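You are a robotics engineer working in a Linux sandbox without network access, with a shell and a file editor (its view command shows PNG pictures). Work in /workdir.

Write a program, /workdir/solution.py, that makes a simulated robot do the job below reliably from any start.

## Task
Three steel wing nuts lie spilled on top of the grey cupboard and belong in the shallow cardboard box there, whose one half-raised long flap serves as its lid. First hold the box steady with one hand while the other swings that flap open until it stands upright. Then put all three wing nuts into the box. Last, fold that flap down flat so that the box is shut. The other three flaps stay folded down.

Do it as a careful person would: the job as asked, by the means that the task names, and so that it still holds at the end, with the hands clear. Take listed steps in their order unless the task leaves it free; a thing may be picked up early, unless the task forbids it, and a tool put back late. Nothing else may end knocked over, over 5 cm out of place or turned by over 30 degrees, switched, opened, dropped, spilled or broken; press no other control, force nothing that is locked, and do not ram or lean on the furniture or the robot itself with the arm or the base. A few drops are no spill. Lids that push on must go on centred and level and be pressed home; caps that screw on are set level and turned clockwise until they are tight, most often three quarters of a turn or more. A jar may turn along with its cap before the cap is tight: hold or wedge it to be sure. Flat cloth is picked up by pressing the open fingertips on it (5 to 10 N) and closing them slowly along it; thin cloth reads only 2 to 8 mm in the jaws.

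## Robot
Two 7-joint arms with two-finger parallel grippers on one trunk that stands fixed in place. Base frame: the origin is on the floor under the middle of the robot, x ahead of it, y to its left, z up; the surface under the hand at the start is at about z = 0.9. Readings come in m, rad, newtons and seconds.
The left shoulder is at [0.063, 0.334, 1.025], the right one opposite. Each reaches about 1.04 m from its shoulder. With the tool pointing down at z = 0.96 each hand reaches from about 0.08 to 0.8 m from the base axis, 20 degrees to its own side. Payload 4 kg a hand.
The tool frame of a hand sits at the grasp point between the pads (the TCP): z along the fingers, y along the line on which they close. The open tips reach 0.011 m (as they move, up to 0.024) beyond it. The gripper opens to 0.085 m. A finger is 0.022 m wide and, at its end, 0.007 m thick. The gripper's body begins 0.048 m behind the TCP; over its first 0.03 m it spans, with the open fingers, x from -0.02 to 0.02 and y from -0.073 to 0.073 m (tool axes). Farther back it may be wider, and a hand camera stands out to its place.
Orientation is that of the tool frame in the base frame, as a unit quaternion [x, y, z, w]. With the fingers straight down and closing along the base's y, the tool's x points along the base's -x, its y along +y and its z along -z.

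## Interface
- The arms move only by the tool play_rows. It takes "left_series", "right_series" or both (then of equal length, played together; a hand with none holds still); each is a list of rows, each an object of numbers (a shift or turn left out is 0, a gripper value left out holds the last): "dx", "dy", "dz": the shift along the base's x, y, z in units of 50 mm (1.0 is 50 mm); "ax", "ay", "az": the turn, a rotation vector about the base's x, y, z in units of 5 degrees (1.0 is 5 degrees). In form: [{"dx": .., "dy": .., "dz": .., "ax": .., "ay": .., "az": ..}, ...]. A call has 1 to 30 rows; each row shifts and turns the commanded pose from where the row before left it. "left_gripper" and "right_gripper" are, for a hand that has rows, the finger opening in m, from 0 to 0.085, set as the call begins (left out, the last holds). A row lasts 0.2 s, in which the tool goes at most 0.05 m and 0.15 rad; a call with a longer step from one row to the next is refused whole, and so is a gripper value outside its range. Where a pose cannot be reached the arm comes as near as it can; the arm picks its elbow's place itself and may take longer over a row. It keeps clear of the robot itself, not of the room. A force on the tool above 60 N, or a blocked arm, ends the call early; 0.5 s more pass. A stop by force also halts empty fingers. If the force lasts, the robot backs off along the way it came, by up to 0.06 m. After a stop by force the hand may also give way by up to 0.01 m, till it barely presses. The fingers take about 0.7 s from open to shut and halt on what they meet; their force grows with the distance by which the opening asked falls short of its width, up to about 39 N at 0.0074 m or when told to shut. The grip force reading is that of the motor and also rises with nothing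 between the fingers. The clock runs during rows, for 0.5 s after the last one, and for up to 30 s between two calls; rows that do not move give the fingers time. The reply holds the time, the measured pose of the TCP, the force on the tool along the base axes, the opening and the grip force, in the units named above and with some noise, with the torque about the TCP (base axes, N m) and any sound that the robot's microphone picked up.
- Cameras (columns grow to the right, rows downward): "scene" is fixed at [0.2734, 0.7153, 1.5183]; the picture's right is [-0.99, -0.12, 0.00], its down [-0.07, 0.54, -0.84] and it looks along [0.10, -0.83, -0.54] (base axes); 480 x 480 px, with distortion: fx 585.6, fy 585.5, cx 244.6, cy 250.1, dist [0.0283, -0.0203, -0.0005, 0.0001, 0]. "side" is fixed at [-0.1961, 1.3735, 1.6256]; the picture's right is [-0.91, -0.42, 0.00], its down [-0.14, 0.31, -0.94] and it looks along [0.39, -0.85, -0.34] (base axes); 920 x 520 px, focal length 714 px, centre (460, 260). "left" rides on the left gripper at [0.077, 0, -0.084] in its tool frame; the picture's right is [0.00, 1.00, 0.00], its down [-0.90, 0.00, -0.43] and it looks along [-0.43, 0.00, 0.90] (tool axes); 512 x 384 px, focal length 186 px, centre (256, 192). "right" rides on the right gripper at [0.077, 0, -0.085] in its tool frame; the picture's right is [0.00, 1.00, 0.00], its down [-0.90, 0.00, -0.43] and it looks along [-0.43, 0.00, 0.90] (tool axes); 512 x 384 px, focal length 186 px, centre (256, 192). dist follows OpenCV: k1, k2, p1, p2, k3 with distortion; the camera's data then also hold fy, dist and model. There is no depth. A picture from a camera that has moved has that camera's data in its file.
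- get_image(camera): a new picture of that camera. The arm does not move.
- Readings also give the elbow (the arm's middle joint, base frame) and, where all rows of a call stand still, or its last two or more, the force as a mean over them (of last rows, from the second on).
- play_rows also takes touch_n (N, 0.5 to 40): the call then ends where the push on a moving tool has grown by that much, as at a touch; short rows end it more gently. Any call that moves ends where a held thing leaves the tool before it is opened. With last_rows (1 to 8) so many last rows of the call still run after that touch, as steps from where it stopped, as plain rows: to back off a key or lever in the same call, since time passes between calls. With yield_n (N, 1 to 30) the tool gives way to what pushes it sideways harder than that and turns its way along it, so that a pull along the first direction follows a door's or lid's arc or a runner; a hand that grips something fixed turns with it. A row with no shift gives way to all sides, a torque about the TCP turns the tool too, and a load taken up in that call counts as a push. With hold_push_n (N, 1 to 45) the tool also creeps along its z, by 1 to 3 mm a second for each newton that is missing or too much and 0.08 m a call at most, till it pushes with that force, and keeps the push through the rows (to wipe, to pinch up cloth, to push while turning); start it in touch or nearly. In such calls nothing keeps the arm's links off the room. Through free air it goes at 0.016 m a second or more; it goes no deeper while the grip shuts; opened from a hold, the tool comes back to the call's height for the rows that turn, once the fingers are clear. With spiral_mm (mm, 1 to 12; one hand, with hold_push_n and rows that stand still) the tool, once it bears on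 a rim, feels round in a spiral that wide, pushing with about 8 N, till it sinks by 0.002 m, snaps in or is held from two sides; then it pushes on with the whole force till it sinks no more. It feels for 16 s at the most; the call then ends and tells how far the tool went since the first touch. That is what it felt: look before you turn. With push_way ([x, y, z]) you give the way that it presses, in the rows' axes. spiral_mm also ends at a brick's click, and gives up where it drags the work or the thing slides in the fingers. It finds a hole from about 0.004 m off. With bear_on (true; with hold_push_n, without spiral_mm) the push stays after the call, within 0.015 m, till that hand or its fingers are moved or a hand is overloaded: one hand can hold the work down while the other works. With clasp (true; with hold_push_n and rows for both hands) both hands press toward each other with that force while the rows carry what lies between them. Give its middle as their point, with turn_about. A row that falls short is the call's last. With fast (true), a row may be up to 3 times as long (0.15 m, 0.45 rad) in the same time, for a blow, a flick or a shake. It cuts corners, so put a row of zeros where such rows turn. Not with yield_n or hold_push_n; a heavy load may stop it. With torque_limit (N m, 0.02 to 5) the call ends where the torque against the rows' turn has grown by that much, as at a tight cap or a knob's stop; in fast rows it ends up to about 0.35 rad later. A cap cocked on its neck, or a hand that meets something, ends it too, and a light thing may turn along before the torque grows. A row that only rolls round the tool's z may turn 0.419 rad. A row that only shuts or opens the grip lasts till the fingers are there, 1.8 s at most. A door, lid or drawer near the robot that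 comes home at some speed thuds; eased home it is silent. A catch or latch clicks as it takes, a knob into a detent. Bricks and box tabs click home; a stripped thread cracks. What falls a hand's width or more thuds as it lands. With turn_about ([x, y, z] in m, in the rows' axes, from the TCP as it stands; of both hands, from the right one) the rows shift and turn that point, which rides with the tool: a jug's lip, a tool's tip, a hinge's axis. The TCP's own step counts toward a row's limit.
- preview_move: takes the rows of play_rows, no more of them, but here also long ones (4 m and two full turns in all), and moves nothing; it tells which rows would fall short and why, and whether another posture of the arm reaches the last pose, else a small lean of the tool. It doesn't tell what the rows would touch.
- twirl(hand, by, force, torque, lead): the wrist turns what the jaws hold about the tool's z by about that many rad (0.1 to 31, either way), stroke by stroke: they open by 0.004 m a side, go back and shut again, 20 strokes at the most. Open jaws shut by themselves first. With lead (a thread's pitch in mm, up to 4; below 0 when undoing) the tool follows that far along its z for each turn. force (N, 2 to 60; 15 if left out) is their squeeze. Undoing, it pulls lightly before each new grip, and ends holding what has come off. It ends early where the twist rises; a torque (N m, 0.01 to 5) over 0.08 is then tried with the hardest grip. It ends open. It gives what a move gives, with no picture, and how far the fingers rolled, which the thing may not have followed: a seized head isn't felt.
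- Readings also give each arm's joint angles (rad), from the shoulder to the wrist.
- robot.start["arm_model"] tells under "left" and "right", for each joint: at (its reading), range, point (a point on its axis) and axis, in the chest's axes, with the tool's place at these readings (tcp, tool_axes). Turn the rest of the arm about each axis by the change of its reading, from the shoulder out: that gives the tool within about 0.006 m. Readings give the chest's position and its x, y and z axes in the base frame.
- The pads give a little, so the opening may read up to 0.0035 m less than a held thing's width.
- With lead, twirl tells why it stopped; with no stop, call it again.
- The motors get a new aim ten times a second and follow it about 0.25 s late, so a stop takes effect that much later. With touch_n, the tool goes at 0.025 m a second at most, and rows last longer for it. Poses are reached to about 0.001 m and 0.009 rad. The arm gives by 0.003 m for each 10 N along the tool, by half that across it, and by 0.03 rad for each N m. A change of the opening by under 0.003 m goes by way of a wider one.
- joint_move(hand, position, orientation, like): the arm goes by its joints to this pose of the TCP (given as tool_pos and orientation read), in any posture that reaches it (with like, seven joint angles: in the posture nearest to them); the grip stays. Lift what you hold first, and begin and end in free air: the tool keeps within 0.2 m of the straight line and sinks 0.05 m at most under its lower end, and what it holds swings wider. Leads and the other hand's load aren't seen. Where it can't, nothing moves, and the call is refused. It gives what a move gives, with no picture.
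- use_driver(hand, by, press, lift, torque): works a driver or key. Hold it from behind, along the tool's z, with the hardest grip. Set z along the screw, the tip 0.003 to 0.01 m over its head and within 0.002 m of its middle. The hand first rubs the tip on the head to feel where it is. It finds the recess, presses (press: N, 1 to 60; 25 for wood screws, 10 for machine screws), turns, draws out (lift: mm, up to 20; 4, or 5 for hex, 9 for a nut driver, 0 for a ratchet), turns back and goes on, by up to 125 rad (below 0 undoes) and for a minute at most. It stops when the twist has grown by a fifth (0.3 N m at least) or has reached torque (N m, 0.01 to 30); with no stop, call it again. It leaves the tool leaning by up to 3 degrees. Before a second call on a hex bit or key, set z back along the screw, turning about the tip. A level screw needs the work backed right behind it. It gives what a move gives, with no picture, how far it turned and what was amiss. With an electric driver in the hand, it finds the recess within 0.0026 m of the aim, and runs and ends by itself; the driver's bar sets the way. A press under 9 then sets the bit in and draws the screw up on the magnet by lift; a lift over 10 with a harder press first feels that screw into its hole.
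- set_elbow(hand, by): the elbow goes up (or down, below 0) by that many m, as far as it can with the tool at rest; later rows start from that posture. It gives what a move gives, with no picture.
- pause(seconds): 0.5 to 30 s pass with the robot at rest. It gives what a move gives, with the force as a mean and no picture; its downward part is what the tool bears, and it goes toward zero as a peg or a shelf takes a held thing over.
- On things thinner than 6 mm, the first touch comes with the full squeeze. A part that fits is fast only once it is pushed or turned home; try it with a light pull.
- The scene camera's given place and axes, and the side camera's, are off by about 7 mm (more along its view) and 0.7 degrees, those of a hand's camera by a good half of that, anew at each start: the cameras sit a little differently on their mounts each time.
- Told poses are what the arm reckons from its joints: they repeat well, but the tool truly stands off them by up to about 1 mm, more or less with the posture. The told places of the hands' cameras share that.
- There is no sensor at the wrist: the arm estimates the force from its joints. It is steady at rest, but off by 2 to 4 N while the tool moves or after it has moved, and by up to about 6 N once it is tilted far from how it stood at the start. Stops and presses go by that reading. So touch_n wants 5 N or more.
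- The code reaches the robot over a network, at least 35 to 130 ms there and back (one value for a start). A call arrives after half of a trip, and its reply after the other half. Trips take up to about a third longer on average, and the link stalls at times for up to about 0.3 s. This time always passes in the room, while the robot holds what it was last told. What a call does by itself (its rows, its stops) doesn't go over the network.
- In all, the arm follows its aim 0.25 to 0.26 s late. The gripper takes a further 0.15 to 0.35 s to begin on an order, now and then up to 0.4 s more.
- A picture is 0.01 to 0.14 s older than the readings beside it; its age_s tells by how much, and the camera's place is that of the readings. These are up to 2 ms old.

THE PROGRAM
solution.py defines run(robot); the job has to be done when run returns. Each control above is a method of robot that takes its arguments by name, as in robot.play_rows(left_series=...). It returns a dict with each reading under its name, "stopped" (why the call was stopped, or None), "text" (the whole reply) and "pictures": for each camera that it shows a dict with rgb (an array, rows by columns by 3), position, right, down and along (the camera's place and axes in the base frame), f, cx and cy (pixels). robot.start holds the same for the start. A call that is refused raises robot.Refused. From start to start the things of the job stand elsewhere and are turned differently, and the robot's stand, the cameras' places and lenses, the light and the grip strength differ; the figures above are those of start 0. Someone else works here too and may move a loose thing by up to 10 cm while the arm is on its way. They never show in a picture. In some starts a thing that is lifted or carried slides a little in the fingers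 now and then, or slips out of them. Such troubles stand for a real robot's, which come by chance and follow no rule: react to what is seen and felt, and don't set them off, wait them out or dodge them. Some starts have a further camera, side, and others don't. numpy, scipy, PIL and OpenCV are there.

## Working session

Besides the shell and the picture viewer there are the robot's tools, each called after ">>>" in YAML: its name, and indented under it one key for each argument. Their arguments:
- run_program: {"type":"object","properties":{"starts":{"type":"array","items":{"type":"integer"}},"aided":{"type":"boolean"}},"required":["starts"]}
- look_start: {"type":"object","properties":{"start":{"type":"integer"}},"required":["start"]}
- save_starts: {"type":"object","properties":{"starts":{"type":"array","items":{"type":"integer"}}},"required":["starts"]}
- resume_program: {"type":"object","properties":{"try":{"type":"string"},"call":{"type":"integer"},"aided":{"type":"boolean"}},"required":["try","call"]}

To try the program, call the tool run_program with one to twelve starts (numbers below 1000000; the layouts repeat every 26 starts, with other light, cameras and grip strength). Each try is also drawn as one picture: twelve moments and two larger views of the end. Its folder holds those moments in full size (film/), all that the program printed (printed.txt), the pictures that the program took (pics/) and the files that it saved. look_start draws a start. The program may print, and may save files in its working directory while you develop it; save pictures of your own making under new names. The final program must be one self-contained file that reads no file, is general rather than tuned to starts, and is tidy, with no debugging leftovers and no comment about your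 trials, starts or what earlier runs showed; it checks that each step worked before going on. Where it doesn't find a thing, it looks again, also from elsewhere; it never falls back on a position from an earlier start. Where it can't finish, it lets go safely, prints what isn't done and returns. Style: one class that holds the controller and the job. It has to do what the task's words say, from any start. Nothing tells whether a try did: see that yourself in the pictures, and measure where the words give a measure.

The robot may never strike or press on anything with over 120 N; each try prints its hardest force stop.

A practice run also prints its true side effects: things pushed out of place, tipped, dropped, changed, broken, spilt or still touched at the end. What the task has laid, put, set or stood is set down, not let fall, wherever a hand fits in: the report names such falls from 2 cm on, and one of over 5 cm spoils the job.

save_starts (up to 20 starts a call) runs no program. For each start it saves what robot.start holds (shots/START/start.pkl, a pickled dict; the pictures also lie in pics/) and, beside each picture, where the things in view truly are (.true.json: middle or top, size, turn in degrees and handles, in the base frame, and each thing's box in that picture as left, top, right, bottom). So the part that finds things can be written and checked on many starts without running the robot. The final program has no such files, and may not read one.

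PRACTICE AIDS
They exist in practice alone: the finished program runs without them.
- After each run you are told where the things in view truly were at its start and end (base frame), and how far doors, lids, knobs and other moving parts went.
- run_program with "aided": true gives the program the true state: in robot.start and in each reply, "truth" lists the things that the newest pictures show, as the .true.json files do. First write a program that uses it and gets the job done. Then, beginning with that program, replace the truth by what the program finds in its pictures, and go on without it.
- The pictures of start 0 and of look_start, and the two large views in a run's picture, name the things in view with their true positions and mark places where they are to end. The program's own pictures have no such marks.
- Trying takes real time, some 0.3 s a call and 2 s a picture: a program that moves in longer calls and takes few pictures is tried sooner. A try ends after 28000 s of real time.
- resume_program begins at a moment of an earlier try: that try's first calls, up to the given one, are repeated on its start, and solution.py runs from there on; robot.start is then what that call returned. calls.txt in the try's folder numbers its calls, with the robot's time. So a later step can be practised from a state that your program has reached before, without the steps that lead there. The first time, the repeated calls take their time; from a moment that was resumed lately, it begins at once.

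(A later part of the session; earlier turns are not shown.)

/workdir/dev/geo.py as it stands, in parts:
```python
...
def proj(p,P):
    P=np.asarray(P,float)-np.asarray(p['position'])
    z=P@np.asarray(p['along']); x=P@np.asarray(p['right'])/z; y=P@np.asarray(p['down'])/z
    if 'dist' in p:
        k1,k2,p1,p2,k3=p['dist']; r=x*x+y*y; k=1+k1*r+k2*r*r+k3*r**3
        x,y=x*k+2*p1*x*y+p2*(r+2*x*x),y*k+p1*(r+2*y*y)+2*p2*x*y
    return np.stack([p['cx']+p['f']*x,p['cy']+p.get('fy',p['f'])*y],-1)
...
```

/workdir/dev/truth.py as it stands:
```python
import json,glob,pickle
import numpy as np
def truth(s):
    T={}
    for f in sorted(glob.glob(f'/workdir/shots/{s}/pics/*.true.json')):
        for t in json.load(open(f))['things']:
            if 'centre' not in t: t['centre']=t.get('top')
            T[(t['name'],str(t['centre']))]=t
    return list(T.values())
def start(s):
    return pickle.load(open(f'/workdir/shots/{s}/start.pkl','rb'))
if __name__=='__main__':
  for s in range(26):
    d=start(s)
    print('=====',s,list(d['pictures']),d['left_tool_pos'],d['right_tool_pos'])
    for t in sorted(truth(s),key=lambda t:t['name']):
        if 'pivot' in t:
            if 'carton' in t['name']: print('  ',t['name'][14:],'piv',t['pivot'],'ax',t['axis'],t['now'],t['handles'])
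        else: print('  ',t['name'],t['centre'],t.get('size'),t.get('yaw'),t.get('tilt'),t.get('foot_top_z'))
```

View /workdir/dev/a.png

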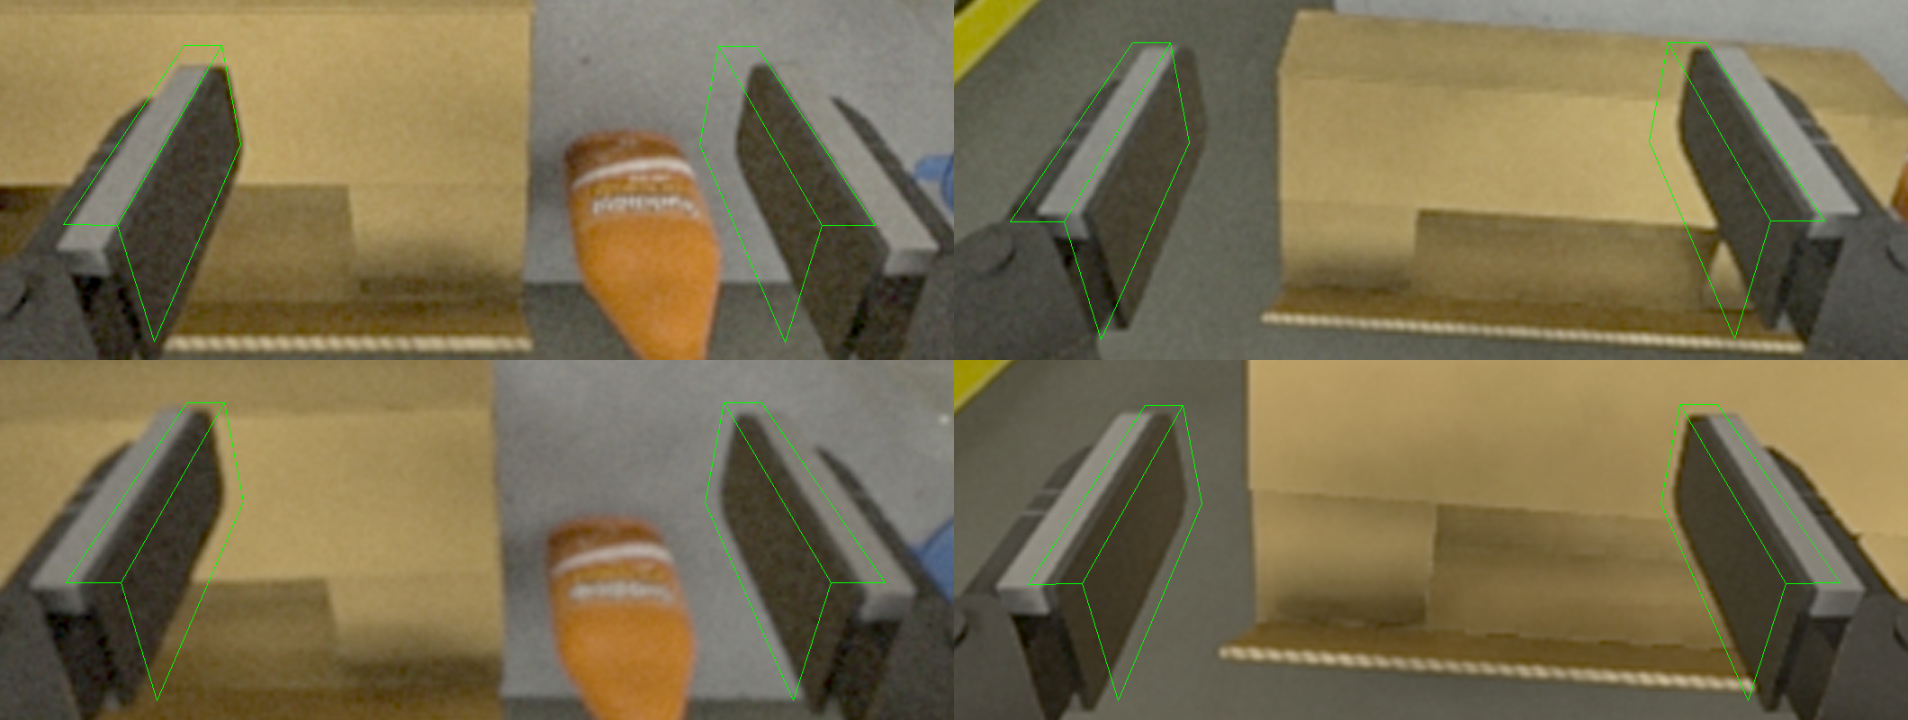

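```bash
cd /workdir/dev; cat > fing2.py <<'E'
from truth import *; from geo import *; from mont import mont
from scipy.spatial.transform import Rotation as Rot
from scipy import ndimage
def calib(p,t,R,w,y0=0.003,y1=0.0075,zt=0.0105,zb=-0.0265,hx=0.011):
    g=np.log(cv2.GaussianBlur(p['rgb'][...,2].astype(np.float32),(0,0),0.7)+4)
    bright,dark=[],[]; e=0.0008
    for sg in(1,-1):
        a=w/2+y0;b=w/2+y1
        for z in np.linspace(zb+.002,zt-.002,12): bright.append([hx,sg*(a+e),z]); dark.append([hx,sg*(a-e),z])
        for y in np.linspace(a+e,b-e,4): bright.append([hx,sg*y,zb+e]); dark.append([hx,sg*y,zb-e])
        for x in np.linspace(-.008,.009,4): bright.append([x,sg*(w/2+.0012-e),zt+e]); dark.append([x,sg*(w/2+.0012+e),zt-e])
        for y in np.linspace(w/2+.0015,a-.0005,3): bright.append([hx,sg*y,zt+1.5*e]); dark.append([hx,sg*y,zt-1.5*e])
    P=t+R.apply(np.array([bright,dark]).reshape(-1,3)); best=np.zeros(3)
    for step,n in((.001,10),(.0002,5)):
        k=np.arange(-n,n+1)*step
        D=best+np.stack(np.meshgrid(k,k,k),-1).reshape(-1,3)
        uv=(proj(p,P[None]-R.apply(D)[:,None])-.5).astype(np.float32)
        v=cv2.remap(g,uv[...,0],uv[...,1],cv2.INTER_LINEAR).reshape(len(D),2,-1)
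        sc=np.tanh(v[:,0]-v[:,1]).mean(1); best=D[sc.argmax()]
    return best,sc.max()
def nuterr(p,T):
        g=np.log(p['rgb'].astype(np.float32).mean(2)+2)
        bg=np.log(cv2.medianBlur(p['rgb'].mean(2).astype(np.uint8),21)+2.)
        en=np.abs(g-bg); offs=[]
        for n in T:
            if n['name']!='wing nut': continue
            uv=proj(p,np.array(n['centre'])-[0,0,.003]); u,v=uv.astype(int)
            if not(130<u<380 and 20<v<215): continue
            w=np.maximum(en[v-12:v+13,u-13:u+14]-.12,0)
            if w.sum()==0: continue
            yy,xx=np.mgrid[v-12:v+13,u-13:u+14]
            q=np.array([(w*xx).sum(),(w*yy).sum()])/w.sum()+.5
            ray=p['along']+p['right']*(q[0]-p['cx'])/p['f']+p['down']*(q[1]-p['cy'])/p['f']
            P=p['position']+ray*(.907-p['position'][2])/ray[2]
            offs.append(P[:2]-n['centre'][:2])
        return np.median(offs,0)
if __name__=='__main__':
  A=[]
  for s in range(40):
   for c in('left','right'):
    d=start(s); p=d['pictures'][c]; R=Rot.from_quat(d[c+'_orientation']); t=np.array(d[c+'_tool_pos'])
    D,sc=calib(p,t,R,d[c+'_gripper_width'])
    e0=nuterr(p,truth(s)); q=dict(p); q['position']=p['position']+R.apply(D); e1=nuterr(q,truth(s))
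    A.append([*D*1000,sc,*e0*1000,*e1*1000])
  A=np.array(A); np.set_printoptions(precision=2,suppress=True,linewidth=150)
  print(A.mean(0));print(A.std(0));print(A.min(0));print(A.max(0)); print(np.median(np.abs(A-np.median(A,0)),0)*1.48)
E
python3 fing2.py
```

```text
[ 2.78 -0.02 -1.44  0.69 -0.77  0.17 -2.91  0.25]
[3.45 3.01 4.6  0.06 3.61 3.59 1.8  2.02]
[ -7.2   -7.4  -11.     0.35  -8.64 -10.62  -6.22  -5.81]
[11.    8.   10.    0.77 10.76  8.69  4.24  5.76]
[3.7  3.4  3.85 0.04 3.18 3.41 1.7  1.71]
```

```bash
cd /workdir/dev; cat > fing3.py <<'E'
from fing2 import *
S=[(start(s),truth(s)) for s in range(40)]
np.set_printoptions(precision=2,suppress=True,linewidth=150)
for kw in (dict(y0=.0015,y1=.0065),dict(y0=.0015,y1=.0065,zb=-.0275),dict(y0=.0015,y1=.0065,zb=-.0255),dict(y0=.002,y1=.0065,zt=.0115,zb=-.0265),dict(y0=.001,y1=.0065,zt=.0105,zb=-.0265)):
  A=[]
  for d,T in S:
   for c in('left','right'):
    p=d['pictures'][c]; R=Rot.from_quat(d[c+'_orientation']); t=np.array(d[c+'_tool_pos'])
    D,sc=calib(p,t,R,d[c+'_gripper_width'],**kw)
    e0=nuterr(p,T); q=dict(p); q['position']=p['position']+R.apply(D); e1=nuterr(q,T)
    A.append([*D*1000,sc,*e0*1000,*e1*1000])
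  A=np.array(A); print(kw);print(A.mean(0));print(A.std(0));print(A.min(0));print(A.max(0))
E
python3 fing3.py
```

```text
{'y0': 0.0015, 'y1': 0.0065}
[ 0.8   0.01  0.09  0.6  -0.77  0.17 -1.45  0.15]
[3.44 2.97 4.67 0.03 3.61 3.59 1.88 2.02]
[ -9.4   -7.2  -11.     0.47  -8.64 -10.62  -6.4   -6.1 ]
[ 9.6   7.8  10.8   0.66 10.76  8.69  6.25  5.01]
{'y0': 0.0015, 'y1': 0.0065, 'zb': -0.0275}
[ 1.05 -0.03 -0.12  0.61 -0.77  0.17 -1.67  0.15]
[3.48 2.97 4.62 0.04 3.61 3.59 1.95 1.98]
[ -9.6   -7.2  -11.     0.44  -8.64 -10.62  -6.29  -5.66]
[ 9.8   8.   10.8   0.68 10.76  8.69  6.61  5.24]
{'y0': 0.0015, 'y1': 0.0065, 'zb': -0.0255}
[ 0.89 -0.    0.54  0.6  -0.77  0.17 -1.67  0.12]
[3.4  2.96 4.62 0.04 3.61 3.59 1.91 2.03]
[ -9.4   -7.2  -11.     0.48  -8.64 -10.62  -5.86  -6.25]
[ 9.6   7.8  11.    0.68 10.76  8.69  6.05  4.92]
{'y0': 0.002, 'y1': 0.0065, 'zt': 0.0115, 'zb': -0.0265}
[ 1.88 -0.12  0.8   0.65 -0.77  0.17 -2.69 -0.04]
[3.46 3.03 4.67 0.04 3.61 3.59 1.86 2.01]
[ -9.    -7.2  -11.     0.45  -8.64 -10.62  -6.16  -6.1 ]
[10.6   8.   11.    0.71 10.76  8.69  4.27  5.1 ]
{'y0': 0.001, 'y1': 0.0065, 'zt': 0.0105, 'zb': -0.0265}
[-0.04  0.01  0.33  0.56 -0.77  0.17 -0.85  0.14]
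[3.39 2.94 4.66 0.03 3.61 3.59 1.95 2.03]
[-10.    -7.2  -11.     0.46  -8.64 -10.62  -6.37  -5.77]
[ 8.4   7.8  11.    0.61 10.76  8.69  6.83  5.17]
```

```bash
cd /workdir/dev; cat > fing3.py <<'E'
from fing2 import *
def calib(p,t,R,w,face=-0.001,y0=0.001,y1=0.006,zt=0.0105,zb=-0.0265,hx=0.011):
    g=np.log(cv2.GaussianBlur(p['rgb'][...,2].astype(np.float32),(0,0),0.7)+4)
    pairs=[]; e=0.0008
    for sg in(1,-1):
        a=w/2+y0;b=w/2+y1;f=w/2+face
        pairs+=[([hx,sg*a,z],[0,sg,0]) for z in np.linspace(zb+.002,zt-.002,12)]
        pairs+=[([hx,sg*y,zb],[0,0,1]) for y in np.linspace(a+e,b-e,5)]
        pairs+=[([x,sg*f,zt],[0,-sg,1]) for x in np.linspace(-.008,.009,5)]
        pairs+=[([hx,sg*y,zt],[0,0,1.5]) for y in np.linspace(f+.0005,a-.0005,3)]
    A=np.array(pairs); P=t+R.apply(np.vstack([A[:,0]+e*A[:,1],A[:,0]-e*A[:,1]])); best=np.zeros(3)
    for step,n in((.0012,13),(.0002,6)):
        k=np.arange(-n,n+1)*step
        D=best+np.stack(np.meshgrid(k,k,k),-1).reshape(-1,3)
        uv=(proj(p,P[None]-R.apply(D)[:,None])-.5).astype(np.float32)
        v=cv2.remap(g,uv[...,0],uv[...,1],cv2.INTER_LINEAR).reshape(len(D),2,-1)
        sc=np.tanh(v[:,0]-v[:,1]).mean(1); best=D[sc.argmax()]
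    return best,sc.max()
S=[(start(s),truth(s)) for s in range(40)]
np.set_printoptions(precision=2,suppress=True,linewidth=150)
for kw in (dict(),dict(face=.0012,y0=.003,y1=.0075,hx=.0085),dict(face=.0005,y0=.0022,y1=.007,hx=.0095,zt=.0095,zb=-.027),dict(face=-.0005,y0=.0012,zt=.0095,zb=-.027)):
  A=[]
  for d,T in S:
   for c in('left','right'):
    p=d['pictures'][c]; R=Rot.from_quat(d[c+'_orientation']); t=np.array(d[c+'_tool_pos'])
    D,sc=calib(p,t,R,d[c+'_gripper_width'],**kw)
    q=dict(p); q['position']=p['position']+R.apply(D); e1=nuterr(q,T)
    A.append([*D*1000,sc,*e1*1000])
  A=np.array(A); print(kw);print(A.mean(0),A.std(0));print(A.min(0),A.max(0))
E
python3 fing3.py
```

```text
{}
[ 0.22 -0.05  2.62  0.69 -1.74 -0.16] [3.59 2.86 4.67 0.03 1.7  2.22]
[ -9.6   -7.   -10.2    0.59  -5.91  -6.89] [13.    7.6  13.4   0.76  3.35  4.74]
{'face': 0.0012, 'y0': 0.003, 'y1': 0.0075, 'hx': 0.0085}
[ 0.48 -0.07 -1.59  0.67 -0.8   0.24] [3.76 3.   4.94 0.04 1.64 2.01]
[ -9.6   -7.4  -14.8    0.58  -4.86  -5.57] [13.8   7.8  10.    0.74  3.55  5.35]
{'face': 0.0005, 'y0': 0.0022, 'y1': 0.007, 'hx': 0.0095, 'zt': 0.0095, 'zb': -0.027}
[ 0.28 -0.07 -1.12  0.69 -0.74  0.2 ] [3.69 2.95 4.88 0.04 1.64 1.97]
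[ -9.6   -7.2  -14.     0.6   -4.55  -5.56] [13.4   7.8  10.4   0.77  3.61  5.14]
{'face': -0.0005, 'y0': 0.0012, 'zt': 0.0095, 'zb': -0.027}
[ 0.47 -0.08  1.28  0.69 -1.57 -0.04] [3.61 2.87 4.74 0.03 1.68 2.05]
[ -9.2   -7.   -12.     0.59  -5.68  -6.02] [13.4   7.6  11.6   0.76  3.23  4.96]
```

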